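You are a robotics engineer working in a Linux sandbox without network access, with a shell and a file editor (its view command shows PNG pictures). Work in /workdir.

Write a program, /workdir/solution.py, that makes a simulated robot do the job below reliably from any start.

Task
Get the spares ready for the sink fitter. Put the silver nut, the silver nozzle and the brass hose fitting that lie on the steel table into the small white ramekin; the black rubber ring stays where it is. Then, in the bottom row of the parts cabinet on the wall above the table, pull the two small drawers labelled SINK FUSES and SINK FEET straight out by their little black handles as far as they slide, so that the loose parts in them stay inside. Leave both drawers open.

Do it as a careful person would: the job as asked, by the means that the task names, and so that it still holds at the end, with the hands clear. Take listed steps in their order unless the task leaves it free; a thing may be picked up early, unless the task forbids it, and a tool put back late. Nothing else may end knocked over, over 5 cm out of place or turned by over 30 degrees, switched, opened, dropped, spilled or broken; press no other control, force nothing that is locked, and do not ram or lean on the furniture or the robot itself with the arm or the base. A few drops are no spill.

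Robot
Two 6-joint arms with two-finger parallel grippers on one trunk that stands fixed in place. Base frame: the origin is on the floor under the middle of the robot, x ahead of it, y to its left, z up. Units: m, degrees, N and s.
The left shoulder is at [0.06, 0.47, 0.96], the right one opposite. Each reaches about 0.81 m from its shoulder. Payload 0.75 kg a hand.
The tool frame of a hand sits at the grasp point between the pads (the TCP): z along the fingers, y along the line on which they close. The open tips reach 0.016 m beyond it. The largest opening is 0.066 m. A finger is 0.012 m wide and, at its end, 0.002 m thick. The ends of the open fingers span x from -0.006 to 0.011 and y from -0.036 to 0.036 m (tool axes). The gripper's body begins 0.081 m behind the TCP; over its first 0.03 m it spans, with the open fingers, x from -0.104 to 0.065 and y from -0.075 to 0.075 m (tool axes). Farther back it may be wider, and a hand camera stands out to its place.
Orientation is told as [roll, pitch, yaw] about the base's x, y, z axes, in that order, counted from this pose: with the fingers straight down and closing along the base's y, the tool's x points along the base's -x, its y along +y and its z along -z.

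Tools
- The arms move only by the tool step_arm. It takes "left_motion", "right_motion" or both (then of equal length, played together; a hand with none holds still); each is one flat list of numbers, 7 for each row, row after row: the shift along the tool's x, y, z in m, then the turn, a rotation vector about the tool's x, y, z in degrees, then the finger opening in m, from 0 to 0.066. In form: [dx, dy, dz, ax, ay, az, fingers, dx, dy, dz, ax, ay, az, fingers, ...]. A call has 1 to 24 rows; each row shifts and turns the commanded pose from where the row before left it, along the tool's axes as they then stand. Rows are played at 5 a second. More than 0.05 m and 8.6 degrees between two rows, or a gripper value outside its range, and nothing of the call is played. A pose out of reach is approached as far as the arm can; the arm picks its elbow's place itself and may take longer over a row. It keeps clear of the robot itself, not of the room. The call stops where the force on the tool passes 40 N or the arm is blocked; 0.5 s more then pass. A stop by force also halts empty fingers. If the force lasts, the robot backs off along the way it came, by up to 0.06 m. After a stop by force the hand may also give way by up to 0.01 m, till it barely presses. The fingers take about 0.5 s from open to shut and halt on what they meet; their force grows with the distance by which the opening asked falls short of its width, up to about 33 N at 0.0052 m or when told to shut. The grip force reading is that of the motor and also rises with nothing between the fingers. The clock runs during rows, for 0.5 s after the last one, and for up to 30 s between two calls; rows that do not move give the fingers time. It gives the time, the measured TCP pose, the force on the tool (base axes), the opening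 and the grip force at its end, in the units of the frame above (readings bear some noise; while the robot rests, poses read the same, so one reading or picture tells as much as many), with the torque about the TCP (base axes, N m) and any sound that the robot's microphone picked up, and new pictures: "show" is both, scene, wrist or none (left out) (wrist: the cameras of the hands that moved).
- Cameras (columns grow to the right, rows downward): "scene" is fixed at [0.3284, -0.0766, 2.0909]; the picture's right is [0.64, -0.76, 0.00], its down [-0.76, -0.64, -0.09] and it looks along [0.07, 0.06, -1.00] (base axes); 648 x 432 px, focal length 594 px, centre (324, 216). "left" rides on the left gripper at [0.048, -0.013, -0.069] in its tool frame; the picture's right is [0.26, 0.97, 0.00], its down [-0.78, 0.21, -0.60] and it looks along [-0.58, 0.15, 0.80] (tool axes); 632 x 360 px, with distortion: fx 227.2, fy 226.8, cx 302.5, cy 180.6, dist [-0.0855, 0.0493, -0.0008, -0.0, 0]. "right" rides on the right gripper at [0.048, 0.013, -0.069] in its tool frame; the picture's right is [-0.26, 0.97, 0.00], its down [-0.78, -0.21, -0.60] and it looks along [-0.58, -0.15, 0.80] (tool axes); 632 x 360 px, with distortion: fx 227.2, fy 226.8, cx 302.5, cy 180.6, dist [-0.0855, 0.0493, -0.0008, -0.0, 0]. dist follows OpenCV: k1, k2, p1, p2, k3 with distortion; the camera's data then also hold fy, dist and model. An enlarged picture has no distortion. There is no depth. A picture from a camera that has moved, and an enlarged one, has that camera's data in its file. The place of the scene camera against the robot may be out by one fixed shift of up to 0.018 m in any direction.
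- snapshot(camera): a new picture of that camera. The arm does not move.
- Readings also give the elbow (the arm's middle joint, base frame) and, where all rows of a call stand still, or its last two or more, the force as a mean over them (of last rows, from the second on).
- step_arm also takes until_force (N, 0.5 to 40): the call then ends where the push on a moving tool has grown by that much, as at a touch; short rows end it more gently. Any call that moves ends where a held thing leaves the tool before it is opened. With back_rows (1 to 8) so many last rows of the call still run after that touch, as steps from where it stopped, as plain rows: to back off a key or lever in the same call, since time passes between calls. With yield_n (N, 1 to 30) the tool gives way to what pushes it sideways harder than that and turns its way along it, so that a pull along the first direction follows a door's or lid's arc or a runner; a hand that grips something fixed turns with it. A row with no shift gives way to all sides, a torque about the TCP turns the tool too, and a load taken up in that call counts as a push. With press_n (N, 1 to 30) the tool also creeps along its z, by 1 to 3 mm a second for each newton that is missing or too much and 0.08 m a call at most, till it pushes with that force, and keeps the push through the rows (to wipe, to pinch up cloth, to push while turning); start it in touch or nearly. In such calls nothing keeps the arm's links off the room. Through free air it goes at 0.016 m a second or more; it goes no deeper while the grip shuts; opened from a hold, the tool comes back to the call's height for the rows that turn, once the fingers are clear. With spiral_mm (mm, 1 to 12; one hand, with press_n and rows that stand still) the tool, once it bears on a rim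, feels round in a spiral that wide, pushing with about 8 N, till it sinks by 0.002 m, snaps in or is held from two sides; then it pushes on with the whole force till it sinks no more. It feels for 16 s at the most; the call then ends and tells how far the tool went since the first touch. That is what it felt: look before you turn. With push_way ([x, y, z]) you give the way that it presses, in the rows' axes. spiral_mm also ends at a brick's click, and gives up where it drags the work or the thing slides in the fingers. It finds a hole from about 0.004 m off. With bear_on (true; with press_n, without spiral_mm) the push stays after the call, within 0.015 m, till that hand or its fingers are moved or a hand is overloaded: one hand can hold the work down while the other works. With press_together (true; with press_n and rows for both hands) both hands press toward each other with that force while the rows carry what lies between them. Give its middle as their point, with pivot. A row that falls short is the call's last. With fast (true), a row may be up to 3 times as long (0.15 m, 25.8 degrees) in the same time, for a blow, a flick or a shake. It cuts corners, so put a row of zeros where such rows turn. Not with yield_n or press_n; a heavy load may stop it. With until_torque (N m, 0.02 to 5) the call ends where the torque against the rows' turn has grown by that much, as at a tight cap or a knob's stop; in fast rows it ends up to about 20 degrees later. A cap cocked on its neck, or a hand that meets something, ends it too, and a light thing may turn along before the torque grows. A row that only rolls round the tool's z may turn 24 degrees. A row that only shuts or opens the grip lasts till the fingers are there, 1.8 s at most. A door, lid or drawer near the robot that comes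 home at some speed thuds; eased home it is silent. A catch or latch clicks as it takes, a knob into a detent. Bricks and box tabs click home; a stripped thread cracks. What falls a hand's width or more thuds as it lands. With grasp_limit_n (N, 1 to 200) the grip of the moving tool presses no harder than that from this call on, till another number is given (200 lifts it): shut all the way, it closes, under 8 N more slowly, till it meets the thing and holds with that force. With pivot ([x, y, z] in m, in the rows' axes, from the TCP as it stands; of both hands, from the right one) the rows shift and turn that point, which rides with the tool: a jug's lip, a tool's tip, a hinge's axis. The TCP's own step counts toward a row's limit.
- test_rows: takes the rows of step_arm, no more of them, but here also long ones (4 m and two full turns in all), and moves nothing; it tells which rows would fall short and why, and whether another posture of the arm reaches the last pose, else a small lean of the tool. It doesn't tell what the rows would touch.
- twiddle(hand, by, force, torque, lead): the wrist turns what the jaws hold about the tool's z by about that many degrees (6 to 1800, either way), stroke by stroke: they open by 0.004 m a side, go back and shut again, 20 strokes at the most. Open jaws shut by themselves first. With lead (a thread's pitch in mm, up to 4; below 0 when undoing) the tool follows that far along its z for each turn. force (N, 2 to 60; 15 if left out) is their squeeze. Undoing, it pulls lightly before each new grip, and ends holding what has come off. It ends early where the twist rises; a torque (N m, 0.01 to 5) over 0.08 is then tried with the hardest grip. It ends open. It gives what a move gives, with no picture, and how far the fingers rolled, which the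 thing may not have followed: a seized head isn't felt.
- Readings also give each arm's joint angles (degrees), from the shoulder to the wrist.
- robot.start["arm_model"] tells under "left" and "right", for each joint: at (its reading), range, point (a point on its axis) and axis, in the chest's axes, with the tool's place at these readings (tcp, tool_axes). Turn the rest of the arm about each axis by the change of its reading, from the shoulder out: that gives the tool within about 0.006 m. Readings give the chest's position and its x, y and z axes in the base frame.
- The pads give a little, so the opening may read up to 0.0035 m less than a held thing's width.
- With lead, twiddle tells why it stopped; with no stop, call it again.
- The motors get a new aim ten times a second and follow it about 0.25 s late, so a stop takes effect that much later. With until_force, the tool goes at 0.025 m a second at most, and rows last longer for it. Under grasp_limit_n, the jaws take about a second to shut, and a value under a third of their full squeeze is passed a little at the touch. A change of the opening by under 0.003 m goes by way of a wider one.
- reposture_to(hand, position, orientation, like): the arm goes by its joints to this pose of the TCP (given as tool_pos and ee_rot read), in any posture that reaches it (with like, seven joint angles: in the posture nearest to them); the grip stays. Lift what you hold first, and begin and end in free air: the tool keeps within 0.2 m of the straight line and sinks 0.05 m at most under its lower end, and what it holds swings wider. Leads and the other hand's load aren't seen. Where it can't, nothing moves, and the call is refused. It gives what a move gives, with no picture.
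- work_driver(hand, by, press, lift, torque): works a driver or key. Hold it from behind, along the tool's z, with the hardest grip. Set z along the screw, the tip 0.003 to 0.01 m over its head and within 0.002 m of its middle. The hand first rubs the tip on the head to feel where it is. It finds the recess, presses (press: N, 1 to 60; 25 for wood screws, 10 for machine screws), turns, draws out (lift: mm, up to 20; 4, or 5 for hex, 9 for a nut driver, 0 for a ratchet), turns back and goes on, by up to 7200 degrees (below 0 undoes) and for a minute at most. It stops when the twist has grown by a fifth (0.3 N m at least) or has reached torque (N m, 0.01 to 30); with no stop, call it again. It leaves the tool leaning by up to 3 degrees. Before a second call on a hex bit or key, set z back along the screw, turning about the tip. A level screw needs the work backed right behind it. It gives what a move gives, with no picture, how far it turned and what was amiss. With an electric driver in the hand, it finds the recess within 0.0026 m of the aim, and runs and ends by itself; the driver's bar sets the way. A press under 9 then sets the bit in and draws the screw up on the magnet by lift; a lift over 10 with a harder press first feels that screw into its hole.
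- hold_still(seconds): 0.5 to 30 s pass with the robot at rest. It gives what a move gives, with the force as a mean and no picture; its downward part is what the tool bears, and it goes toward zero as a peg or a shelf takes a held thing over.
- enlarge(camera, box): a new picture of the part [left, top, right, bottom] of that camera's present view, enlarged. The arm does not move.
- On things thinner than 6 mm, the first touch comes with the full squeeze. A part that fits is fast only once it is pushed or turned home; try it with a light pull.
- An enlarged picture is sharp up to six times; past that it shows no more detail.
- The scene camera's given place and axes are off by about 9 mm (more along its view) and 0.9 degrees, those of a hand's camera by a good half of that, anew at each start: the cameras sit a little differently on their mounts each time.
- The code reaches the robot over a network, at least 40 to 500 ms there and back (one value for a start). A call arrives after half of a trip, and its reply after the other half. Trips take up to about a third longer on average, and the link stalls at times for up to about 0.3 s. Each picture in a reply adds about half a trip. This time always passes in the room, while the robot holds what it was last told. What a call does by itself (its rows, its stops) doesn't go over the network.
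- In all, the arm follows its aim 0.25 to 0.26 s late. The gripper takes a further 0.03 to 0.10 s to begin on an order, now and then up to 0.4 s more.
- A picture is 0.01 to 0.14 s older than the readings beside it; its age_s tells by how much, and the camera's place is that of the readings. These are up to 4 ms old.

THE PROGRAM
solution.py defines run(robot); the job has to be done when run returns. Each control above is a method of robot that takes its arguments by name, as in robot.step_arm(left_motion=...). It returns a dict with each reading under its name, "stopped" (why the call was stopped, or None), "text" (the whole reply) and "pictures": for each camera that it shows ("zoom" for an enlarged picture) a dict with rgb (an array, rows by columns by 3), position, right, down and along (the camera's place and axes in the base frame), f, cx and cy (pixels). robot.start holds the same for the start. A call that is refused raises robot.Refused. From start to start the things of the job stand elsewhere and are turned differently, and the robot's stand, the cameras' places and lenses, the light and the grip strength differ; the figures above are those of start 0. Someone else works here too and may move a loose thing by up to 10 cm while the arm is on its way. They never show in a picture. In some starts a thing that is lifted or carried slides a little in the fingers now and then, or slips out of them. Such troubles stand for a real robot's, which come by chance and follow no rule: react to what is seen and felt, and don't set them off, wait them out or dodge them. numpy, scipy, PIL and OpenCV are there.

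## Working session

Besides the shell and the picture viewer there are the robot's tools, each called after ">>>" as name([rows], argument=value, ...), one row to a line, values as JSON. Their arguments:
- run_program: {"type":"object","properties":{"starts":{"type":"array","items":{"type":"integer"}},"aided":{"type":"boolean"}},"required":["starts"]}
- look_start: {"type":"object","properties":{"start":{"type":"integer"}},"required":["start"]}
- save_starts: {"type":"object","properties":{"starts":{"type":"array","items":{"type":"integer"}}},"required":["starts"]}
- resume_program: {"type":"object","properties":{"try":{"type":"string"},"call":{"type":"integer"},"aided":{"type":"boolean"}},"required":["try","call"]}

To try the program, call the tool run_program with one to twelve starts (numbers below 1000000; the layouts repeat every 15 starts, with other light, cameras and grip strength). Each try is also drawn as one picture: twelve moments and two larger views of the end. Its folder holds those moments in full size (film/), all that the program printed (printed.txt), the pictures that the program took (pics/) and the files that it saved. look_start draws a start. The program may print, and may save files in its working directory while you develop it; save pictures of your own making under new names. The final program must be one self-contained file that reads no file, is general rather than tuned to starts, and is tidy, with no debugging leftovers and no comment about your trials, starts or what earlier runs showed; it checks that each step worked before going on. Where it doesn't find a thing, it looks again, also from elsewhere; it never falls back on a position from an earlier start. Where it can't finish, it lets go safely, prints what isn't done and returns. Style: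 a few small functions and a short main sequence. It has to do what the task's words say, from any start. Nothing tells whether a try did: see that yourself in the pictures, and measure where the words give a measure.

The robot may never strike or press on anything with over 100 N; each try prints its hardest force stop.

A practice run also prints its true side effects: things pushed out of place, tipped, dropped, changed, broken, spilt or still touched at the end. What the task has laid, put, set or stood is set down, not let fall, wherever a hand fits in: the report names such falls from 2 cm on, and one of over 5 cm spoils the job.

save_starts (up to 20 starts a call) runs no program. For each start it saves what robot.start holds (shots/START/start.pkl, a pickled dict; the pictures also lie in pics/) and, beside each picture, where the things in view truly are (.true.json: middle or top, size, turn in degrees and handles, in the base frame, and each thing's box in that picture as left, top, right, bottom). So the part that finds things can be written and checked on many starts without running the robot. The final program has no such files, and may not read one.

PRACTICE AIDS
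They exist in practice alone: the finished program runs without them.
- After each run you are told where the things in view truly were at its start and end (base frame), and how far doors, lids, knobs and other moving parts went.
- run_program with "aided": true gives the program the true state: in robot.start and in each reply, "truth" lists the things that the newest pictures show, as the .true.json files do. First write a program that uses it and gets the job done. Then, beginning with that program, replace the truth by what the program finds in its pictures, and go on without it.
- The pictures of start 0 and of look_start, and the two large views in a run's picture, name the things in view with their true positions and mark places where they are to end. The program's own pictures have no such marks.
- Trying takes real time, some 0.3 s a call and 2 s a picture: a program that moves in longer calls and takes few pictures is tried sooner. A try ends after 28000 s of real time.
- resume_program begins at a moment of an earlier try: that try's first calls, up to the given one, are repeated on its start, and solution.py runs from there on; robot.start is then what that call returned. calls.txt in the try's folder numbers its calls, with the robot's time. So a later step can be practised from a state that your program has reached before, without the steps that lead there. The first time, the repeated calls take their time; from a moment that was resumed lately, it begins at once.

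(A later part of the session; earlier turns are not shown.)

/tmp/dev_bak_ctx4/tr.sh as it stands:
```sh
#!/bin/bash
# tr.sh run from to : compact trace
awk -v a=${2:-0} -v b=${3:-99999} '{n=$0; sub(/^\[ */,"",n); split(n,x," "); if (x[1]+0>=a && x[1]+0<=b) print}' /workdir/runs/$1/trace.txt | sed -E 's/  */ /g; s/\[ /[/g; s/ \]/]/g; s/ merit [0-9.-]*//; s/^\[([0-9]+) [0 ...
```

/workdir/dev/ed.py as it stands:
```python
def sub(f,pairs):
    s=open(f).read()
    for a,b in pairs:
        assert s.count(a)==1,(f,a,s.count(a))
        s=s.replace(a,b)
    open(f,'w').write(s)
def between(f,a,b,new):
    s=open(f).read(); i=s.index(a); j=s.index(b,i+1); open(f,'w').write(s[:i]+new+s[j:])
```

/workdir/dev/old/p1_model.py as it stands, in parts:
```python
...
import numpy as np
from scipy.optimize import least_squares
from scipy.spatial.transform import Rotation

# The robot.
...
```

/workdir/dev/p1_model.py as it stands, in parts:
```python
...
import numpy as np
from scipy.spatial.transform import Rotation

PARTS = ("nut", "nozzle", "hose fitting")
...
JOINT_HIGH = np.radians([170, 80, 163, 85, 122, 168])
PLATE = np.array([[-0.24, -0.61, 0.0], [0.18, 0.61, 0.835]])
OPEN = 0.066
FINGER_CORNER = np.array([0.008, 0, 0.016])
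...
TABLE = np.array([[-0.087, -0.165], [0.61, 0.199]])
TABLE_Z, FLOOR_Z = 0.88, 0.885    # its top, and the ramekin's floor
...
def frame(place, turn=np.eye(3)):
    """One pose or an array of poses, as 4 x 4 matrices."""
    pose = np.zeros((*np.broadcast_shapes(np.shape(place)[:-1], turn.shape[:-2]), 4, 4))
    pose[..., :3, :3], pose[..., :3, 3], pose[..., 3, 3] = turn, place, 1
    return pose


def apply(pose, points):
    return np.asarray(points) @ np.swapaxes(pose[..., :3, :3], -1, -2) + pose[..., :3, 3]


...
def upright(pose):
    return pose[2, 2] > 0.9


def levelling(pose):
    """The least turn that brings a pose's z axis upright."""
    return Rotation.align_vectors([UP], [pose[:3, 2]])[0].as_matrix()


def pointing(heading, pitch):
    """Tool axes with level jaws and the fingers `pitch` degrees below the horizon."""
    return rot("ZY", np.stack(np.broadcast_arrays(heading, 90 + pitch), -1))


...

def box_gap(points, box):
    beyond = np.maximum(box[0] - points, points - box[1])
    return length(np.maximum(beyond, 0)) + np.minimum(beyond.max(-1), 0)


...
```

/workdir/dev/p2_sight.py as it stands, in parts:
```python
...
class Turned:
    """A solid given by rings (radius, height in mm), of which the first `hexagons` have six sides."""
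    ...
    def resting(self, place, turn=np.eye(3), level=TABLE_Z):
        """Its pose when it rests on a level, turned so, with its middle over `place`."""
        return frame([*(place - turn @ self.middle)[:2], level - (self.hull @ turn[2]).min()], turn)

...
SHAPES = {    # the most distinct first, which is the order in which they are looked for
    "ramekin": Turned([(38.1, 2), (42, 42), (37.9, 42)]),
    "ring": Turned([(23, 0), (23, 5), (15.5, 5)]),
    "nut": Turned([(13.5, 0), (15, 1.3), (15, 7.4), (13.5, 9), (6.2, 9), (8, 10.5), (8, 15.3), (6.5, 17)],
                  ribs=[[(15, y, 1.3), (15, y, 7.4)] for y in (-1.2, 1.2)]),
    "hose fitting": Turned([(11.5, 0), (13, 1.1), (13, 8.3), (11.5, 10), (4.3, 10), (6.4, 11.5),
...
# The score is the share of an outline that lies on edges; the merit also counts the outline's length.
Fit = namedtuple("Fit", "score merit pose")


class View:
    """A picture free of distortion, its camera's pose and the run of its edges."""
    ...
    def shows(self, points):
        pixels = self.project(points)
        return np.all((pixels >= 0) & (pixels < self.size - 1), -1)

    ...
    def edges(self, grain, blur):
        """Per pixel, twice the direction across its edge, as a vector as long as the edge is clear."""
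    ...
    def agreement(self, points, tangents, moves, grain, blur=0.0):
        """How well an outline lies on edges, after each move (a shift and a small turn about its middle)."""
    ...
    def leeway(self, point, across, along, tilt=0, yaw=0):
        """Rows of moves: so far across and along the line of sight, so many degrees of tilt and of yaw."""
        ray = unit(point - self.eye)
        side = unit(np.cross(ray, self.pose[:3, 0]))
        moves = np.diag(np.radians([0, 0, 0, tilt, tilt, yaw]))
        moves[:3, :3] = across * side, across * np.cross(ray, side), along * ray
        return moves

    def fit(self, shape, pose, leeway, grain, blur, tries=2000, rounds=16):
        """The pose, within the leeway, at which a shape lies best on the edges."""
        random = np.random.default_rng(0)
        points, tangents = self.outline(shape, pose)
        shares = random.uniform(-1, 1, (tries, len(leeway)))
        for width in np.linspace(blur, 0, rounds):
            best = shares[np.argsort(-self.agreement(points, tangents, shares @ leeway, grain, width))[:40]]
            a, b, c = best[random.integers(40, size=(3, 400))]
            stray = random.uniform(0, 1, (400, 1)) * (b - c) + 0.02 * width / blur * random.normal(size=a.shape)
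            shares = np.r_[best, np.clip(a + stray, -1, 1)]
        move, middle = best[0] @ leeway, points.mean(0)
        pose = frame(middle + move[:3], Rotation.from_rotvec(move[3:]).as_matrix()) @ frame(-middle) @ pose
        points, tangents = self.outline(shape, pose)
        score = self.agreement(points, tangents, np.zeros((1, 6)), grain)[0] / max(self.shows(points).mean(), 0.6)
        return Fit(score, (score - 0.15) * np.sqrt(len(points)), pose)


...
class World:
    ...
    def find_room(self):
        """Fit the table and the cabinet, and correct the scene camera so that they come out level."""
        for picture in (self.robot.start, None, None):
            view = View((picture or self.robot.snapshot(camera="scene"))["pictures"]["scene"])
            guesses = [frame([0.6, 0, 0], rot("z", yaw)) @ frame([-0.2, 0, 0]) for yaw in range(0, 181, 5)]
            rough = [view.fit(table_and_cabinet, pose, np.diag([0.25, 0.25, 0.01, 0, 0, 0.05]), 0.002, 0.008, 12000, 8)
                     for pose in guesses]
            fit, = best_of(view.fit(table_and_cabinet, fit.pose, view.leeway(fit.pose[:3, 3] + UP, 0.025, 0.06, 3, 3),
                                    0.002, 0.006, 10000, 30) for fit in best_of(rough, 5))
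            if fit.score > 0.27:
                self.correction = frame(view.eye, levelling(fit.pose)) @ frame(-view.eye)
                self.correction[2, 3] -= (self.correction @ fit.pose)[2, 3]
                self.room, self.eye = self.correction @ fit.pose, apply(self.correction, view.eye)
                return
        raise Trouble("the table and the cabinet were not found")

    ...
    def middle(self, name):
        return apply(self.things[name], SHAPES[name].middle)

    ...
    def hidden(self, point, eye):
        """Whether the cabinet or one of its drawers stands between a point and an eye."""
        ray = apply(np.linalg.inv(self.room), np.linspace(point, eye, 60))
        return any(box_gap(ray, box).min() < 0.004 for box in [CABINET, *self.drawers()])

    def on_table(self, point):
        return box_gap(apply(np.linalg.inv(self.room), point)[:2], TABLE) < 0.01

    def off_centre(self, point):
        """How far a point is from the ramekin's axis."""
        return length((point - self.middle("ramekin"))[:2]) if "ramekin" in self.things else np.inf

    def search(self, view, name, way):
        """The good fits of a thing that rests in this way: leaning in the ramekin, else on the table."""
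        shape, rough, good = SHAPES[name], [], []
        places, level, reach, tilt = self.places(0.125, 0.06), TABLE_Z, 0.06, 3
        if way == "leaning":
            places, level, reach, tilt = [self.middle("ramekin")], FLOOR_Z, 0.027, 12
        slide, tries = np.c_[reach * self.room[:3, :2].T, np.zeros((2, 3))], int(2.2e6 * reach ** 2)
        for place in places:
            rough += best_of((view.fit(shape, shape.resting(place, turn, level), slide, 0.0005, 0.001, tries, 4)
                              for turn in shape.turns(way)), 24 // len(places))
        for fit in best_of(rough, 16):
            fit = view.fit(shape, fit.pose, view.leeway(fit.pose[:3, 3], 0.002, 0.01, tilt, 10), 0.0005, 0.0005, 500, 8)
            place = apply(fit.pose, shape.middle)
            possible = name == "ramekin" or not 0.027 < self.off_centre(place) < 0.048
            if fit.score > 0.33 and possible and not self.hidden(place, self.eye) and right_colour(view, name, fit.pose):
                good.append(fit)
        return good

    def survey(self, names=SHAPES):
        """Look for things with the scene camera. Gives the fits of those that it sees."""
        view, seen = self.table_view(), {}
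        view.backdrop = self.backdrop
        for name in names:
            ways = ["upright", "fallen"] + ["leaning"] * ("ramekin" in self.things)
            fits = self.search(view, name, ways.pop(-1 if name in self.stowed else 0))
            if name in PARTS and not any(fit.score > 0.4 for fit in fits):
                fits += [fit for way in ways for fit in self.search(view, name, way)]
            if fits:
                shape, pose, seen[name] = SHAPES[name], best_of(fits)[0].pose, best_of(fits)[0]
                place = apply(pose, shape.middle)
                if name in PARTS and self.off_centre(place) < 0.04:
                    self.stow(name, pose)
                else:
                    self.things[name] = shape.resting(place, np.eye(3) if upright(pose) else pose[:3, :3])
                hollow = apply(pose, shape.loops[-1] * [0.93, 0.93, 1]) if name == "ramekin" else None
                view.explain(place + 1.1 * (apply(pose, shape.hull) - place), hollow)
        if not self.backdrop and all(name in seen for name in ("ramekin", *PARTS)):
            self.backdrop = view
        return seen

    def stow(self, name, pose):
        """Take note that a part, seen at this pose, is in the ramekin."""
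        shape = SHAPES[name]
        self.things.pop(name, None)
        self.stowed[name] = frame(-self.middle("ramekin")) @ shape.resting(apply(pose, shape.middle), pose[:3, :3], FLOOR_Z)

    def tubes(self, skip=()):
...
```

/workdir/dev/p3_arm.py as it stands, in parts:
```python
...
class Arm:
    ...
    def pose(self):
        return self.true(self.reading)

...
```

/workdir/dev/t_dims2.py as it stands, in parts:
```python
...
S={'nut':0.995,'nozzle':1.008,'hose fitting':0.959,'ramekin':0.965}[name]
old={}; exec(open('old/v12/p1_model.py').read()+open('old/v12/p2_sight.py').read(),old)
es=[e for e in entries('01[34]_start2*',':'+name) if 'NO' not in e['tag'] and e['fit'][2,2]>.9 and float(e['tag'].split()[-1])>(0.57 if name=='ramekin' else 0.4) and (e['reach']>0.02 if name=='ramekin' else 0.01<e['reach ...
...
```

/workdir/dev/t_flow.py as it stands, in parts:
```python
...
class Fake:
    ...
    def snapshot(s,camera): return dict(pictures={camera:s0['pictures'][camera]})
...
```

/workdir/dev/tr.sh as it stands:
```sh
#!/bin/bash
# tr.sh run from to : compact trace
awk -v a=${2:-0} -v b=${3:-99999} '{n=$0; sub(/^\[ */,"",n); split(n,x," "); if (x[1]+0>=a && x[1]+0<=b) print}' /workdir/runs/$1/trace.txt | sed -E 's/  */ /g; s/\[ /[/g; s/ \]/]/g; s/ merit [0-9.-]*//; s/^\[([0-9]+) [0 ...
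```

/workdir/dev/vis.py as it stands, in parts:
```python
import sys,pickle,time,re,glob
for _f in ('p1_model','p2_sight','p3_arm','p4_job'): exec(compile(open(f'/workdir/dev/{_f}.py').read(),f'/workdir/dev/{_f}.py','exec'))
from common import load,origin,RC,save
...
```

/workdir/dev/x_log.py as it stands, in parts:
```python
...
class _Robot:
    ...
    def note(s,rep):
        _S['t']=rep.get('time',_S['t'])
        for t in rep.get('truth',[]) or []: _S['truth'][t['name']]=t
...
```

```bash
cd /workdir; sed -n 330,342p dev/p4_job.py; dev/tr.sh 014_start216 | head -150
```

```text
def stow_parts(arms):
    """Fetch parts till the scene camera shows all of them in the ramekin."""
    world, tries = arms[0].world, dict.fromkeys(PARTS, 5)
    while True:
        stand_clear(arms)
        world.survey()
        name = next((name for name in PARTS if tries[name] and (name in world.things or name not in world.stowed)), None)
        if not name:
            return
        tries[name] -= 1
        attempt(fetch, arms, name)
0 room [543.2 -221.6 0] 44.8
1 back_off right [-35.2 36.4 0.1]
2 travel right at [151.4 -218.8 1055.9] pitch 75 q [70 -16 107 0 74 -0] miss [1.7 -0.4 -2.1] lead [-2.1 -1.7 3.5] F [5.4, 9.4, 5.9] w 0.0661 bend 107
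3 travel left at [151.4 218.8 1055.9] pitch 75 q [-70 -16 107 -0 74 0] miss [0.1 0.1 -2.4] lead [-1.2 1.2 4] F [4.9, -11.2, 7.5] w 0.0663 bend 107
11 survey#0 cpu 6s rame 0.46 e[-4 3]; ring 0.70; nut 0.67 e[-3 5]; hose 0.48 e[-3 4]; nozz 0.58 e[-2 5]
11 == pick_up left ['nut']
12 fingers 0.0460 moved [-1.8 0.4 -1.2] lead [0.6 0.8 5.2] F [1.2, -3.0, -1.5] w 0.0461 bend 108
13 travel left at [361.2 -15.6 975.2] pitch 40 q [-58 28 86 -0 15 0] miss [5.7 7.5 -4.1] lead [4.5 -5.6 3.8] F [-8.5, 13.4, -0.5] w 0.0461 bend 87
14 calibrate#1 left 0.96 mount [1.8 1.3 3]
15 sight#2 nut n=1 score 0.46 shift [2.5 -13.2 -1.2] tilt 2.2
15 found True shift [0.5 12.5 4.3] twist 2.2
16 travel left at [396.3 -72 945.5] pitch 40 q [-59 44 68 7 16 -6] miss [1.7 -0 -6] lead [-2.4 -5.8 5.3] F [-9.7, 18.8, 0.2] w 0.0461 bend 67
16 settle True calls 0 miss [1.7 -0 -6] deg 0.7 lead [-2.4 -5.8 5.3] F [-9.7, 18.8, 0.2] w 0.0461 bend 67
17 sight#3 nut n=1 score 0.54 shift [-0.6 3 4] tilt 1.2
18 settle True calls 1 miss [-1.8 -1.6 -1.5] deg 0.6 lead [-1.8 -4.2 6.8] F [-11.8, 21.9, -1.1] w 0.0461 bend 60
19 sight#4 nut n=1 score 0.47 shift [-0.3 0.9 0.5] tilt 0.4
21 settle True calls 2 miss [0.3 0.3 0.8] deg 0.9 lead [1 -2.8 4.9] F [-9.2, 14.4, 2.3] w 0.0461 bend 53
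22 sight#5 nut n=1 score 0.43 shift [-1.7 1.9 0.5] tilt 1.5
25 settle True calls 3 miss [0.7 -0.8 0.8] deg 0.3 lead [0.2 -1.3 30.7] F [14.7, -23.9, -2.2] w 0.0461 bend 51
26 sight#6 nut n=1 score 0.41 shift [0.5 0.1 -0.1] tilt 0.2
27 fingers 0.0000 moved [-1 -0.2 1.1] lead [0.4 -1.4 30.3] F [7.6, -15.3, -0.1] w 0.0145 bend 51
28 == put_in_ramekin left []
29 travel left at [539.8 14.6 985.3] pitch 50 q [-46 52 39 7 51 -9] miss [-2.2 -0.8 2.2] lead [0.7 1.4 36.8] F [-2.8, 1.3, -9.9] w 0.0145 bend 39
30 sight#7 ramekin n=1 score 0.42 shift [27.8 1 -9] tilt 4.7
30 found True shift [-17.9 8.7 16.7] twist 5.1
31 sight#8 nut n=1 score 0.41 shift [1.6 0 -0.5] tilt 13.6
31 release plan fall 15 slot [17.3 -8.5] held [17.8 1.5 22] at [640.9 14.5 928.6] pitch 30 q [-39 70 31 13 18 -10]
32 travel left at [636.1 16.9 962.7] pitch 30 q [-39 66 32 12 20 -8] miss [1.1 -1.3 3.3] lead [1.3 1.1 8.3] F [-24.1, 19.9, 1.0] w 0.0145 bend 30
32 settle True calls 0 miss [1.1 -1.3 3.3] deg 0.3 lead [1.3 1.1 8.3] F [-24.1, 19.9, 1.0] w 0.0145 bend 30
33 sight#9 ramekin n=1 score 0.61 shift [-17.6 -1 17.2] tilt 3.2
34 sight#10 nut n=1 score 0.44 shift [-1.2 -0.3 0.5] tilt 12.5
34 release plan fall 15 slot [17.3 -9.1] held [17.6 -0.1 21.2] at [642.4 14.8 928.6] pitch 30 q [-39 65 37 10 17 -9]
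35 travel left at [637.6 17.2 962.6] pitch 30 q [-39 62 37 8 20 -8] miss [-1.2 0.8 -1.9] lead [-3.7 -0.1 36.1] F [27.6, -23.4, -2.2] w 0.0145 bend 38
35 settle True calls 0 miss [-1.2 0.8 -1.9] deg 0.3 lead [-3.7 -0.1 36.1] F [27.6, -23.4, -2.2] w 0.0145 bend 38
36 sight#11 ramekin n=1 score 0.70 shift [-0.8 -0.2 -0.9] tilt 1.5
39 lower miss [0.6 -0.2 3.5] lead [0.8 0.7 20.4] F [-0.3, 1.6, -1.8] w 0.0145 bend 34
39 LETGO nut believed [16.7 -8.2] gap 18 tilt 12 true [17 -6] gap 15 tilt 12
40 fingers 0.0235 moved [0 0.2 0] lead [0.8 0.5 20.4] F [2.1, -2.4, -2.1] w 0.0229 bend 34
42 travel left at [148.8 227.9 1057.2] pitch 74 q [-70 -16 107 0 74 -0] miss [-0.4 1.5 7.3] lead [-4.3 3.7 2.5] F [5.5, -11.3, 5.3] w 0.0229 bend 107
50 survey#12 cpu 8s rame 0.47 e[-3 3]; ring 0.71; nut 0.55 IN e[-1 4]; hose 0.49 e[-3 4]; nozz 0.58 e[-2 5]
50 == pick_up right ['nozzle']
51 fingers 0.0460 moved [-1.1 -1.5 1.2] lead [-1 -0.2 2.3] F [-0.6, 3.6, 2.2] w 0.0459 bend 107
52 travel right at [446.6 -66.8 1000.6] pitch 50 q [46 27 78 0 35 -0] miss [2.6 -1.2 -6.9] lead [2.9 0.4 2.1] F [-9.6, -8.7, -0.2] w 0.0459 bend 77
53 calibrate#13 right 0.91 mount [3.4 0.4 -0.4]
54 sight#14 nozzle n=3 score 0.52 shift [4.7 -8.4 -5.8] tilt 1.8
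54 found True shift [-7.5 6.6 2.8] twist 1.8
55 travel right at [488.3 -23.3 959.9] pitch 50 q [45 42 62 2 38 -2] miss [-0.2 -1.9 -6.2] lead [0.9 0.6 3.6] F [-14.6, -14.2, -2.2] w 0.0459 bend 62
55 settle True calls 0 miss [-0.2 -1.9 -6.2] deg 0.7 lead [0.9 0.6 3.6] F [-14.6, -14.2, -2.2] w 0.0459 bend 62
56 sight#15 nozzle n=1 score 0.62 shift [-0.5 0.6 -0.9] tilt 0.3
57 settle True calls 1 miss [-2 -0.5 -0.2] deg 0.7 lead [-0.5 2.2 3.7] F [-16.4, -16.9, -2.2] w 0.0459 bend 56
58 sight#16 nozzle n=1 score 0.53 shift [-1.2 -0.3 0.5] tilt 1.2
59 settle True calls 1 miss [-1.2 -0.6 -0.4] deg 1.8 lead [0.7 2.6 4.6] F [-15.7, -16.1, 0.0] w 0.0459 bend 52
60 sight#17 nozzle n=1 score 0.49 shift [0.2 0.2 -0.4] tilt 1.0
61 fingers 0.0000 moved [-0.2 0.9 0.9] lead [-0.1 1 3.8] F [-8.1, -7.6, 2.3] w 0.0123 bend 52
62 == put_in_ramekin right []
63 travel right at [591.7 -65.3 985.3] pitch 50 q [40 55 34 -14 55 25] miss [0.6 0.8 0.5] lead [0.9 -1.6 5] F [-22.8, -18.6, -6.0] w 0.0123 bend 34
64 sight#18 ramekin n=1 score 0.72 shift [8.4 3.9 -2.4] tilt 0.9
64 found True shift [-12.9 2.3 7] twist 0.9
65 sight#19 nozzle n=1 score 0.65 shift [-0.7 -0.1 -0.4] tilt 1.7
65 release plan fall 16 slot [-12.9 -13.2] held [20.2 0.2 27.8] at [614.1 -7.1 935.8] pitch 30 q [39 61 43 5 16 -5]
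66 travel right at [618.9 -2.3 968.7] pitch 30 q [39 61 37 3 23 -4] miss [-0.3 -0.7 2.2] lead [-2.4 0.8 -0.6] F [4.5, 3.8, 6.7] w 0.0123 bend 37
66 settle True calls 0 miss [-0.3 -0.7 2.2] deg 0.2 lead [-2.4 0.8 -0.6] F [4.5, 3.8, 6.7] w 0.0123 bend 37
67 sight#20 ramekin n=1 score 0.68 shift [-3.6 1.6 1.3] tilt 0.8
68 sight#21 nozzle n=1 score 0.62 shift [0.1 0.1 -0.5] tilt 20.3
68 release plan fall 16 slot [-12.9 -13.3] held [20.3 0.1 27.9] at [613.9 -7.1 935.8] pitch 30 q [39 61 44 6 16 -6]
69 travel right at [618.7 -2.3 968.8] pitch 30 q [39 61 38 4 22 -4] miss [-1.1 -1.2 -2.5] lead [-2.6 0.4 33.2] F [27.0, 20.7, -1.3] w 0.0123 bend 39
69 settle True calls 0 miss [-1.1 -1.2 -2.5] deg 0.7 lead [-2.6 0.4 33.2] F [27.0, 20.7, -1.3] w 0.0123 bend 39
70 sight#22 ramekin n=1 score 0.69 shift [-0.4 -0.3 -0.1] tilt 0.4
73 lower miss [0.9 -0.7 -0.4] lead [0.1 -1.5 17.2] F [1.1, 0.7, -2.3] w 0.0123 bend 44
73 LETGO nozzle believed [-14.9 -16.6] gap 16 tilt 21 true [-11 -15] gap 13 tilt 22
74 fingers 0.0213 moved [-0.2 0.5 0.4] lead [0.3 -2 16.8] F [11.5, 9.1, 0.4] w 0.0212 bend 44
76 travel right at [141.7 -217.2 1061.6] pitch 74 q [70 -16 107 -0 74 -0] miss [-3.3 -2.9 6.2] lead [-2.9 -3.4 2.7] F [3.5, 9.6, 4.5] w 0.0212 bend 108
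84 survey#23 cpu 9s rame 0.44 e[-3 3]; ring 0.71; nut 0.52 IN e[-1 4]; hose 0.49 e[-2 4]; nozz 0.48 IN t34 e[-1 5]
84 == pick_up right ['hose fitting']
85 fingers 0.0460 moved [-1.8 -2.4 -0.9] lead [-1.1 -1 3.6] F [-1.0, 3.2, 2.5] w 0.046 bend 108
86 travel right at [408.8 -126.1 991.7] pitch 40 q [43 15 102 8 14 -8] miss [2 -0.7 -7.8] lead [3.8 1.2 2.9] F [-10.2, -8.2, 0.4] w 0.046 bend 102
87 sight#24 hose fitting n=3 score 0.47 shift [3.7 1.3 -1.8] tilt 0.2
87 found True shift [-13.1 0.4 7.9] twist 1.4
88 travel right at [456.1 -79.5 962] pitch 40 q [43 29 89 8 13 -8] miss [-0.7 0.8 -1.6] lead [1.6 1.6 2.2] F [-9.0, -9.9, -0.4] w 0.046 bend 89
88 settle True calls 0 miss [-0.7 0.8 -1.6] deg 0.4 lead [1.6 1.6 2.2] F [-9.0, -9.9, -0.4] w 0.046 bend 89
89 sight#25 hose fitting n=1 score 0.57 shift [-3.1 -2.1 1.8] tilt 1.3
90 settle True calls 1 miss [-0.3 -1.5 -0.1] deg 1.1 lead [1.3 2.4 3.2] F [-11.0, -11.1, 2.2] w 0.046 bend 85
91 sight#26 hose fitting n=1 score 0.47 shift [0.2 0.1 1.3] tilt 0.3
92 settle True calls 1 miss [0.1 -0.1 0.9] deg 1.4 lead [0.6 2.1 3.2] F [-13.0, -10.5, 1.6] w 0.046 bend 80
93 sight#27 hose fitting n=1 score 0.45 shift [0.3 -0.2 0.7] tilt 1.0
94 fingers 0.0000 moved [-0.8 -0.4 0.1] lead [-0.1 1.8 2.7] F [-6.6, -8.6, 3.1] w 0.011 bend 80
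95 == put_in_ramekin right []
96 travel right at [606.5 -72.3 985.3] pitch 50 q [37 57 31 -5 53 8] miss [-2.3 3.4 0.9] lead [1.8 -1.7 3.6] F [-25.5, -18.4, -6.5] w 0.011 bend 31
97 sight#28 ramekin n=1 score 0.73 shift [1 2.1 -1.4] tilt 0.4
97 found True shift [-10.8 0.6 6.4] twist 1.1
98 sight#29 hose fitting n=1 score 0.39 shift [-0.5 -0.8 -1.3] tilt 21.2
98 release plan fall 11 slot [-3.2 21] held [34.9 -0.2 28.6] at [625.8 28.9 940.1] pitch 25 q [41 69 30 -2 17 3]
99 travel right at [627 22.9 978.5] pitch 25 q [40 66 28 -1 22 1] miss [-0.1 -0.3 -3.7] lead [-1.2 1.7 8.7] F [-22.8, -20.1, -0.4] w 0.011 bend 28
99 settle True calls 0 miss [-0.1 -0.3 -3.7] deg 0.4 lead [-1.2 1.7 8.7] F [-22.8, -20.1, -0.4] w 0.011 bend 28
100 sight#30 ramekin n=1 score 0.43 shift [-1.5 -0.2 0.4] tilt 0.4
101 sight#31 hose fitting n=1 score 0.39 shift [0.3 0.2 0.2] tilt 4.4
101 release plan fall 11 slot [-3.6 21.5] held [34.7 0.5 28.8] at [625.7 28.8 940.4] pitch 25 q [41 69 30 -2 17 2]
102 travel right at [626.9 22.8 978.4] pitch 25 q [40 66 29 -0 21 1] miss [-1.9 0.5 -1.5] lead [-2 -1.6 36.7] F [28.1, 25.6, -1.1] w 0.011 bend 30
102 settle True calls 0 miss [-1.9 0.5 -1.5] deg 0.7 lead [-2 -1.6 36.7] F [28.1, 25.6, -1.1] w 0.011 bend 30
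103 sight#32 ramekin n=1 score 0.42 shift [-0.1 0.1 -0.7] tilt 0.3
106 lower miss [2.1 -1.3 3.1] lead [-1.5 1.7 21.3] F [-6.7, -6.7, -3.2] w 0.011 bend 31
106 LETGO hose fitting believed [-1.4 18.7] gap 14 tilt 5 true [-2 18] gap 10 tilt 15
107 fingers 0.0200 moved [0 -0.5 -0.3] lead [-1.5 2.2 21.6] F [-2.5, -0.9, -1.6] w 0.0203 bend 31
109 travel right at [142 -217.7 1062.4] pitch 74 q [70 -16 107 -0 74 -0] miss [-1.6 -4.8 3.8] lead [-3.4 -3.5 3.6] F [4.1, 10.8, 4.0] w 0.0203 bend 109
117 survey#33 cpu 12s rame 0.39 e[-1 4]; ring 0.71; nut 0.45 IN e[-0 4]; hose 0.45 IN t23 e[-3 4]; nozz 0.47 IN t35 e[-1 5]
117 == find_drawers right []
118 fingers 0.0660 moved [-1.1 -2.3 -1.3] lead [-2.3 -1.2 4.9] F [-2.1, -2.2, -4.5] w 0.066 bend 109
119 travel right at [192.9 -77.9 1151.5] pitch 31 q [70 -10 102 -0 30 -0] miss [1.4 1.9 -6] lead [2.1 2.7 4.7] F [-5.2, -10.3, -5.1] w 0.066 bend 102
121 travel right at [410.7 -145.5 1205.9] pitch -20 q [63 21 91 64 -81 13] miss [-2 -2.7 -0.2] lead [1 -1.3 6.5] F [-6.0, -11.9, -1.0] w 0.066 bend 93
122 cabinet#34 col 0 score 0.73 moved(room) [-0.4 -0.6 -5.4] deg 1.9
124 corner last phantom 0.16 shift [-9.8 0 3.3] twist 1.8
125 travel right at [446 -180.9 1205.9] pitch -20 q [56 18 95 59 -74 18] miss [0.5 -0.2 2] lead [-5.2 -7.4 17.1] F [8.4, 14.6, -1.0] w 0.066 bend 94
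126 cabinet#35 col 0 score 0.76 moved(room) [-0.6 0.2 -1.1] deg 0.5
127 label#36 SINK FUSES 0.53
127 label# SINK FEET 0.21
128 travel right at [520.4 -106.9 1205.9] pitch -20 q [54 38 66 61 -68 10] miss [0.1 -0.6 -1.6] lead [-0.5 -0.7 9.1] F [-12.0, -14.4, -3.2] w 0.066 bend 66
129 cabinet#37 col 1 score 0.75 moved(room) [1.4 -0.1 -1.8] deg 0.4
130 label#38 SINK FUSES 0.21
130 label# SINK FEET 0.56
130 == pull_drawer right [1]
131 fingers 0.0320 moved [0.4 -0.4 1] lead [-1.7 -1.4 9.6] F [-10.7, -12.3, -1.3] w 0.032 bend 66
132 travel right at [520.4 -106.9 1205.9] pitch -20 q [53 37 66 61 -68 10] miss [-0.4 -0.2 0.6] lead [-8.3 -8.1 27.2] F [11.5, 14.7, 0.9] w 0.032 bend 66
133 cabinet#39 col 1 score 0.79 moved(room) [0.3 -0.1 -1.8] deg 0.2
134 settle True calls 1 miss [-0.3 -0.8 -0.7] deg 0.3 lead [-1.6 -0.5 10.7] F [-15.5, -14.0, -4.0] w 0.032 bend 61
135 cabinet#40 col 1 score 0.65 moved(room) [1.5 -0 -1.1] deg 0.5
136 settle True calls 1 miss [-1 -0.7 1] deg 0.7 lead [-1 -0.7 10.5] F [-16.9, -14.5, -4.6] w 0.032 bend 53
137 cabinet#41 col 1 score 0.50 moved(room) [0.1 -0.1 -1.6] deg 0.2
137 settle True calls 0 miss [-0.9 -0.7 -0.6] deg 0.5 lead [-1.3 -1.4 11.8] F [-16.9, -14.5, -4.6] w 0.032 bend 53
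138 fingers 0.0000 moved [0 -0.5 1.5] lead [-1.3 -0.8 10.3] F [-18.0, -12.5, -0.8] w 0.0072 bend 53
143 draw_out True felt 0.1306 lead [-3.8 1.3 9] F [-3.3, -4.2, 1.3] w 0.0072 bend 47
144 fingers 0.0320 moved [0.1 0 -0.2] lead [-3.9 1.3 9.2] F [5.7, 8.6, 3.5] w 0.0322 bend 47
146 cabinet#42 col 1 score 0.64 moved(room) [-0.2 6 2] deg 1.7
147 drawer#43 col 1 felt 0.13 seen 0.1361 agree True score 0.49
147 == pull_drawer right [0]
148 fingers 0.0320 moved [-0.8 -0.8 1.8] lead [-6.8 -10 27] F [9.6, 17.2, 0.3] w 0.0322 bend 57
149 travel right at [446 -180.9 1205.9] pitch -20 q [55 19 95 58 -75 19] miss [-1 -1.5 5.1] lead [-4.8 -7.5 16.4] F [7.5, 14.1, -1.3] w 0.0322 bend 95
150 cabinet#44 col 0 score 0.76 moved(room) [1 -4.1 -4.1] deg 1.3
151 settle True calls 1 miss [0.2 0.2 -3.1] deg 1.2 lead [-0.4 0.3 8.1] F [-11.4, -9.3, -3.1] w 0.0322 bend 91
152 cabinet#45 col 0 score 0.65 moved(room) [1.3 -0.3 -1.1] deg 0.3
153 settle True calls 1 miss [-1.5 -0.3 -0.8] deg 1.3 lead [0.3 0.1 10.1] F [-12.5, -8.9, -3.2] w 0.0322 bend 86
154 cabinet#46 col 0 score 0.53 moved(room) [-0.2 -0.9 -1.1] deg 0.6
155 settle True calls 1 miss [0.4 -0.7 1.5] deg 1.3 lead [-0.7 0.1 8.8] F [-11.3, -9.7, -3.7] w 0.0322 bend 85
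156 fingers 0.0000 moved [0.6 0.4 -0.9] lead [-1.3 -0.3 9.7] F [-10.0, -6.5, -0.1] w 0.0072 bend 85
161 draw_out True felt 0.1308 lead [-3.4 1.5 8.3] F [-1.3, -2.9, 1.7] w 0.0073 bend 81
162 fingers 0.0320 moved [-0.2 2.2 0.4] lead [-3.2 -0.7 7.9] F [2.5, 4.9, 4.1] w 0.0322 bend 81
164 cabinet#47 col 0 score 0.65 moved(room) [2.3 0.1 -2.5] deg 0.7
165 drawer#48 col 0 felt 0.13 seen 0.1306 agree True score 0.56
166 back_off right [-34.3 34.8 -1.8]
167 travel right at [196.3 -72.7 1346.7] pitch -30 q [70 -10 102 0 -30 -0] miss [-3.7 -6.2 11.2] lead [-3 -7.8 9.8] F [3.4, 12.1, 4.6] w 0.0322 bend 102
169 travel right at [143 -219 1058.1] pitch 74 q [70 -17 108 -0 73 -1] miss [3.8 2.1 -4.9] lead [-1.7 -3.2 5.2] F [4.5, 11.5, 4.2] w 0.0322 bend 107
```

```bash
cd /workdir; dev/tr.sh 014_start230 | awk '/find_drawers/{f=1} f' | cut -c1-200 | head -90
```

```text
228 == find_drawers right []
229 fingers 0.0660 moved [-2.7 -3.6 0.4] lead [2.3 -0.4 1.9] F [-0.4, -3.0, -4.2] w 0.0663 bend 107
230 travel right at [206.5 -117.9 1159.6] pitch 28 q [70 -10 102 0 30 0] miss [7 0 -11.5] lead [4 4.7 5.1] F [-2.5, -9.4, -6.2] w 0.0663 bend 102
232 travel right at [333.9 -88 1205.9] pitch -20 q [79 33 75 70 -93 3] miss [-3.3 -3.6 3.4] lead [-0.5 -0.7 6.2] F [-0.2, -15.6, -2.5] w 0.0663 bend 75
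233 cabinet#60 col 0 score 0.66 moved(room) [-8.6 -9.6 -40.6] deg 12.8
235 corner last phantom 0.08 shift [5.3 -50.2 -25.7] twist 12.6
236 travel right at [369.2 -123.4 1205.9] pitch -20 q [72 26 84 55 -85 10] miss [2 2.5 -0.2] lead [-3.5 -10.8 18.8] F [3.8, 16.4, -1.3] w 0.0663 bend 83
237 cabinet#61 col 0 score 0.79 moved(room) [-2.8 -13 6.4] deg 2.9
238 label#62 SINK FUSES 0.53
238 label# SINK FEET 0.25
239 travel right at [443.5 -49.1 1205.9] pitch -20 q [67 44 56 56 -72 4] miss [-1.1 -0 -2.6] lead [1.4 -0.9 7.4] F [-9.1, -19.4, -3.3] w 0.0663 bend 56
240 cabinet#63 col 1 score 0.77 moved(room) [2.1 -3.9 0.2] deg 2.5
241 label#64 SINK FUSES 0.24
241 label# SINK FEET 0.56
241 == pull_drawer right [1]
242 fingers 0.0320 moved [1.1 1.9 -0.6] lead [0.1 -1.7 7.7] F [-6.5, -13.2, -1.0] w 0.0319 bend 55
243 travel right at [443.5 -49.1 1205.9] pitch -20 q [68 44 55 57 -73 1] miss [0.9 0.5 -0.4] lead [-7 -11.2 29.2] F [1.2, -2.1, -6.6] w 0.0319 bend 55
244 cabinet#65 col 1 score 0.79 moved(room) [-0.8 -0.4 0.5] deg 0.7
245 settle True calls 1 miss [-1.5 1.8 -0.9] deg 0.3 lead [-3.9 -12 30.4] F [5.7, 14.4, -2.6] w 0.0319 bend 55
246 cabinet#66 col 1 score 0.73 moved(room) [-5.1 -2.4 1.7] deg 1.3
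248 settle True calls 2 miss [1 0.5 -1.1] deg 0.2 lead [-9.2 -9.6 30.7] F [12.6, 18.4, 0.2] w 0.0319 bend 49
249 cabinet#67 col 1 score 0.66 moved(room) [-3.5 -0.7 1.3] deg 1.5
251 settle True calls 2 miss [-0.6 0.7 0.2] deg 1.9 lead [-8.3 -10.4 31.1] F [13.5, 22.0, 2.3] w 0.0319 bend 49
252 fingers 0.0000 moved [0.6 0 -1] lead [-8.9 -10.4 32.1] F [6.8, 10.5, -0.4] w 0.0073 bend 49
253 STOP stopped in row 15 (right hand): the force on the tool passed its limit at 40 N (the readings are from after the stop); the commanded pose is now the measured one | 
253 draw_out False felt 0.0455 lead [0 0 0] F [0.4, 8.1, 2.1] w 0.0073 bend 43
254 fingers 0.0320 moved [1 -0.1 -0.4] lead [-1 0.1 0.4] F [1.0, 5.9, -0.7] w 0.0324 bend 43
256 cabinet#68 col 1 score 0.66 moved(room) [4.5 2.5 -2.4] deg 2.2
257 drawer#69 col 1 felt 0.04553759083531104 seen 0.0555 agree True score 0.60
257 == pull_drawer right [1]
258 fingers 0.0320 moved [0.4 1.4 0.1] lead [-6.6 -5.2 10.7] F [8.8, 18.8, 1.5] w 0.0324 bend 51
259 travel right at [411.3 -16.9 1205.9] pitch -20 q [72 49 47 58 -76 -4] miss [-1.5 -0.6 -1.6] lead [-1.5 4.2 -6.9] F [-5.4, -22.2, -2.3] w 0.0324 bend 48
260 cabinet#70 col 1 score 0.67 moved(room) [2.7 -0.5 0.2] deg 1.0
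261 settle True calls 1 miss [1.6 1.5 0.1] deg 1.0 lead [-3.4 -5 12.2] F [8.6, 23.3, 0.6] w 0.0324 bend 50
262 cabinet#71 col 1 score 0.66 moved(room) [-6.7 -1.2 1.2] deg 1.4
263 settle True calls 1 miss [-0.4 1.5 -1.2] deg 0.5 lead [2 3.5 -5.9] F [-13.1, -20.9, -5.9] w 0.0324 bend 45
264 cabinet#72 col 1 score 0.63 moved(room) [-2.1 -3.9 0.2] deg 1.0
266 settle True calls 2 miss [0.3 2 -0.2] deg 1.5 lead [-7.1 -6.1 13.9] F [14.0, 23.2, 1.6] w 0.0324 bend 43
267 fingers 0.0000 moved [-0.6 -0.5 0.8] lead [-6.5 -5.6 13.1] F [16.2, 26.0, 2.6] w 0.007 bend 43
268 STOP stopped in row 15 (right hand): the force on the tool passed its limit at 40 N (the readings are from after the stop); the commanded pose is now the measured one | 
268 draw_out False felt 0.0521 lead [0 0 0] F [1.5, 15.1, 4.4] w 0.007 bend 34
269 fingers 0.0320 moved [2.3 -1 0.1] lead [-2.3 1 -0.1] F [-0.9, 2.1, -0.9] w 0.0318 bend 34
271 cabinet#73 col 1 score 0.66 moved(room) [5.7 2.7 -0.8] deg 2.2
272 drawer#74 col 1 felt 0.0976512584498305 seen 0.1042 agree True score 0.47
272 == pull_drawer right [1]
273 fingers 0.0320 moved [0.3 1.7 -0.4] lead [-7.5 -3.5 12.8] F [8.7, 23.3, 1.7] w 0.0318 bend 44
274 travel right at [374.4 19.9 1205.9] pitch -20 q [78 56 35 60 -78 -11] miss [-0.2 0 -1.7] lead [-4.6 4.9 -5.5] F [-3.0, -17.8, -2.2] w 0.0318 bend 35
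275 cabinet#75 col 1 score 0.62 moved(room) [3.5 0.5 -0.6] deg 1.1
276 settle True calls 1 miss [-1.1 3 1.8] deg 0.7 lead [-2.8 -4.8 13.1] F [7.9, 27.3, 1.2] w 0.0318 bend 42
277 cabinet#76 col 1 score 0.65 moved(room) [-6.9 -2.6 1.5] deg 1.1
278 settle True calls 1 miss [0.9 0.8 -1.1] deg 0.7 lead [0.5 4.8 -5.4] F [-10.8, -19.0, -4.2] w 0.0318 bend 37
279 cabinet#77 col 1 score 0.65 moved(room) [-2 -2.5 -1] deg 1.1
281 settle True calls 2 miss [1.8 0.3 0.7] deg 1.5 lead [-9 -4.1 14] F [12.4, 28.8, 4.4] w 0.0318 bend 37
282 fingers 0.0000 moved [-0.2 -0.2 0.1] lead [-8.8 -3.9 13.9] F [11.1, 22.4, 2.6] w 0.0052 bend 37
284 STOP stopped in row 3 (right hand): the force on the tool passed its limit at 40 N (the readings are from after the stop); the commanded pose is now the measured one | 
284 draw_out False felt 0.0261 lead [0 0 0] F [-7.1, -15.0, -0.1] w 0.0052 bend 29
285 fingers 0.0320 moved [0 -0.1 0.2] lead [0 0.1 -0.2] F [-4.6, -12.1, -4.0] w 0.0319 bend 29
287 cabinet#78 col 1 score 0.69 moved(room) [3.2 5.1 0.7] deg 1.8
288 drawer#79 col 1 felt 0.12374344685594245 seen 0.1321 agree True score 0.53
288 == pull_drawer right [1]
289 fingers 0.0320 moved [0.1 1.2 -0.1] lead [-3 -6.4 14.6] F [9.1, 26.6, 1.5] w 0.0319 bend 38
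290 travel right at [356 38.4 1205.9] pitch -20 q [80 60 28 60 -79 -15] miss [0.2 -0.3 0.6] lead [-0.6 2.8 -6] F [-4.9, -28.2, -4.2] w 0.0319 bend 27
291 cabinet#80 col 1 score 0.64 moved(room) [1.2 -1.7 -0.5] deg 1.5
292 settle True calls 1 miss [0 3 -0.6] deg 1.7 lead [0.1 -7.6 14.7] F [6.5, 25.4, 0.8] w 0.0319 bend 37
293 cabinet#81 col 1 score 0.66 moved(room) [-4.2 -1.7 -0.1] deg 1.6
294 settle True calls 1 miss [1.1 0.6 1.4] deg 0.8 lead [3.1 1.7 -6.4] F [-10.9, -25.5, -5.5] w 0.0319 bend 33
295 cabinet#82 col 1 score 0.61 moved(room) [-3.5 -1.6 0.1] deg 1.0
296 settle True calls 1 miss [1.3 0 0.1] deg 1.7 lead [2 3.3 -6.6] F [-11.7, -27.4, -6.5] w 0.0319 bend 32
297 fingers 0.0000 moved [-0.1 0.4 0.8] lead [2.1 2.9 -7.4] F [-4.4, -10.2, 0.9] w 0.0047 bend 31
300 STOP stopped in row 3 (right hand): the force on the tool passed its limit at 40 N (the readings are from after the stop); the commanded pose is now the measured one | 
300 draw_out False felt 0.0030 lead [0 0 0] F [-5.1, -8.9, 0.8] w 0.0047 bend 28
301 fingers 0.0320 moved [0 0 0.3] lead [0 0 -0.3] F [-5.7, -11.4, -3.6] w 0.0321 bend 28
303 cabinet#83 col 1 score 0.69 moved(room) [0.9 2.3 0.9] deg 1.3
304 drawer#84 col 1 felt 0.12671328645388305 seen 0.1324 agree True score 0.52
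304 == pull_drawer right [0]
305 fingers 0.0320 moved [0.3 1.3 -0.2] lead [-3 -7 12.7] F [8.7, 24.9, 2.4] w 0.0321 bend 37
306 travel right at [369.2 -123.4 1205.9] pitch -20 q [74 25 86 56 -86 9] miss [-1 -3.8 5] lead [-0.1 -4.4 5.1] F [4.2, 16.3, 0.7] w 0.0321 bend 86
307 cabinet#85 col 0 score 0.81 moved(room) [-13.6 -2.6 2] deg 2.9
308 settle True calls 1 miss [2.1 1.7 -1.8] deg 0.6 lead [-0.9 -2.2 8.5] F [-2.1, -0.9, -7.6] w 0.0321 bend 85
309 cabinet#86 col 0 score 0.70 moved(room) [-5.6 -2.9 2.2] deg 2.4
310 settle True calls 1 miss [1.1 1 -1.4] deg 1.7 lead [3.1 6.1 -6.5] F [-9.1, -12.1, -2.6] w 0.0321 bend 82
311 cabinet#87 col 0 score 0.69 moved(room) [-3.1 -1.9 0.7] deg 1.0
314 settle True calls 3 miss [0.3 -0.1 0.7] deg 0.6 lead [-4.5 -2.9 5.5] F [10.4, 15.5, 0.6] w 0.0321 bend 82
315 fingers 0.0000 moved [-0.1 -0.3 -1.3] lead [-4.4 -2.6 6.8] F [11.9, 14.6, 1.4] w 0.0073 bend 82
316 STOP stopped in row 24 (right hand): the force on the tool passed its limit at 40 N (the readings are from after the stop); the commanded pose is now the measured one | 
316 draw_out False felt 0.1031 lead [0 0 0] F [-3.8, 7.3, 0.7] w 0.0074 bend 72
317 fingers 0.0320 moved [2 -0.8 -0.2] lead [-2 0.8 0.2] F [0.3, 6.2, 2.0] w 0.0326 bend 72
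319 cabinet#88 col 0 score 0.66 moved(room) [9.8 7.3 -2.8] deg 3.6
320 drawer#89 col 0 felt 0.10309598510496965 seen 0.1083 agree True score 0.49
320 == pull_drawer right [0]
```

```bash
cd /workdir/dev; mkdir -p old/v12b; cp p*.py x_log.py old/v12b/; cat > /tmp/e1.py <<'EOF'
import sys; sys.path.insert(0,'/workdir/dev')
from ed import *
sub('p1_model.py',[
("from scipy.spatial.transform import Rotation\n","from scipy.optimize import least_squares\nfrom scipy.spatial.transform import Rotation\n"),
("PLATE = np.array([[-0.24, -0.61, 0.0], [0.18, 0.61, 0.835]])\n",
 "USUAL_ERROR = np.r_[np.radians([1.5, 1.5, 1.5, 4, 2.5, 2.5]), 0.012, 0.012, 0.006]    # of six joints and three axes\n"
 "PLATE = np.array([[-0.24, -0.61, 0.0], [0.18, 0.61, 0.835]])\n"
 "OTHER_ARM = {\"left\": np.array([[0, -0.65, 0], [0.26, -0.13, 1.35]]), \"right\": np.array([[0, 0.13, 0], [0.26, 0.65, 1.35]])}\n"),
("def pointing(heading, pitch):", '''def pitch_of(poses):
    """How steeply the fingers point down, in radians."""
    return np.arcsin(-poses[..., 2, 2])


def pointing(heading, pitch):'''),
("def box_gap(points, box):", '''def spread_out(poses, points):
    """The same points, carried by each of an array of poses."""
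    return points @ poses[:, :3, :3].transpose(0, 2, 1) + poses[:, None, :3, 3]


def box_gap(points, box):'''),
])
sub('p2_sight.py',[
("Turned([(38.1, 2), (42, 42), (37.9, 42)])","Turned([(35.5, 0), (38.1, 2), (42, 42), (37.9, 42)])"),
('''Fit = namedtuple("Fit", "score merit pose")
''','''Fit = namedtuple("Fit", "score merit pose")
NO_FIT = Fit(0, -np.inf, np.eye(4))
'''),
('''    def fit(self, shape, pose, leeway, grain, blur, tries=2000, rounds=16):
        """The pose, within the leeway, at which a shape lies best on the edges."""''',
'''    def fit(self, shape, pose, leeway, grain, blur, tries=2000, rounds=16, toll=0.0):
        """The pose, within the leeway, at which a shape lies best on the edges, less a toll for moving it."""'''),
('''            best = shares[np.argsort(-self.agreement(points, tangents, shares @ leeway, grain, width))[:40]]
''','''            tolls = toll * (1 - width / blur) * (shares ** 2).sum(1)
            best = shares[np.argsort(tolls - self.agreement(points, tangents, shares @ leeway, grain, width))[:40]]
'''),
('''                self.room, self.eye = self.correction @ fit.pose, apply(self.correction, view.eye)
''','''                self.room, self.scene = self.correction @ fit.pose, View(picture, self.correction)
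'''),
('''        for picture in (self.robot.start, None, None):
            view = View((picture or self.robot.snapshot(camera="scene"))["pictures"]["scene"])
''','''        for reply in (self.robot.start, None, None):
            picture = (reply or self.robot.snapshot(camera="scene"))["pictures"]["scene"]
            view = View(picture)
'''),
('''    def on_table(self, point):
        return box_gap(apply(np.linalg.inv(self.room), point)[:2], TABLE) < 0.01
''','''    def in_sight(self, point):
        """Whether the scene camera can see a point."""
        return self.scene.shows(point) and not self.hidden(point, self.scene.eye)

    def off_table(self, points):
        """How far points lie beyond the table's edge."""
        return box_gap(apply(np.linalg.inv(self.room), points)[..., :2], TABLE)
'''),
("view.leeway(fit.pose[:3, 3], 0.002, 0.01, tilt, 10)","view.leeway(fit.pose[:3, 3], 0.002, 0.01, tilt, 13)"),
("possible and not self.hidden(place, self.eye) and","possible and self.in_sight(place) and"),
('''                place = apply(pose, shape.middle)
                if name in PARTS and self.off_centre(place) < 0.04:
                    self.stow(name, pose)
                else:
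                    self.things[name] = shape.resting(place, np.eye(3) if upright(pose) else pose[:3, :3])
''','''                place = apply(pose, shape.middle)
                self.note(name, pose)
'''),
('''    def stow(self, name, pose):
        """Take note that a part, seen at this pose, is in the ramekin."""
        shape = SHAPES[name]
        self.things.pop(name, None)
        self.stowed[name] = frame(-self.middle("ramekin")) @ shape.resting(apply(pose, shape.middle), pose[:3, :3], FLOOR_Z)
''','''    def note(self, name, pose):
        """Take note that a thing has come to rest about this pose, in the ramekin or on the table."""
        shape, place = SHAPES[name], apply(pose, SHAPES[name].middle)
        if name in PARTS and self.off_centre(place) < 0.04:
            self.things.pop(name, None)
            self.stowed[name] = frame(-self.middle("ramekin")) @ shape.resting(place, pose[:3, :3], FLOOR_Z)
        else:
            self.stowed.pop(name, None)
            self.things[name] = shape.resting(place, standing(pose))
'''),
])
sub('p1_model.py',[
("def pitch_of(poses):",'''def standing(pose):
    """A pose's turn, set level if it is about upright."""
    return levelling(pose) @ pose[:3, :3] if upright(pose) else pose[:3, :3]


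def pitch_of(poses):''')])
EOF
python3 /tmp/e1.py; grep -n "stowed" p2_sight.py p4_job.py
```

```text
p2_sight.py:249:        self.stowed = {}    # name: pose from the ramekin's middle, of the parts that are in it
p2_sight.py:343:            fits = self.search(view, name, ways.pop(-1 if name in self.stowed else 0))
p2_sight.py:361:            self.stowed[name] = frame(-self.middle("ramekin")) @ shape.resting(place, pose[:3, :3], FLOOR_Z)
p2_sight.py:363:            self.stowed.pop(name, None)
p2_sight.py:368:        things = {name: frame(self.middle("ramekin")) @ pose for name, pose in self.stowed.items() if "ramekin" in self.things}
p4_job.py:144:    world.stowed.pop(name, None)
p4_job.py:171:    spare = np.minimum(gaps, length(grid - grid[:, None]) - radius).max(1) * (len(world.stowed) < len(PARTS) - 1)
p4_job.py:338:        name = next((name for name in PARTS if tries[name] and (name in world.things or name not in world.stowed)), None)
p4_job.py:495:    undone = [f"the {name} is not in the ramekin" for name in PARTS if name not in world.stowed]
```

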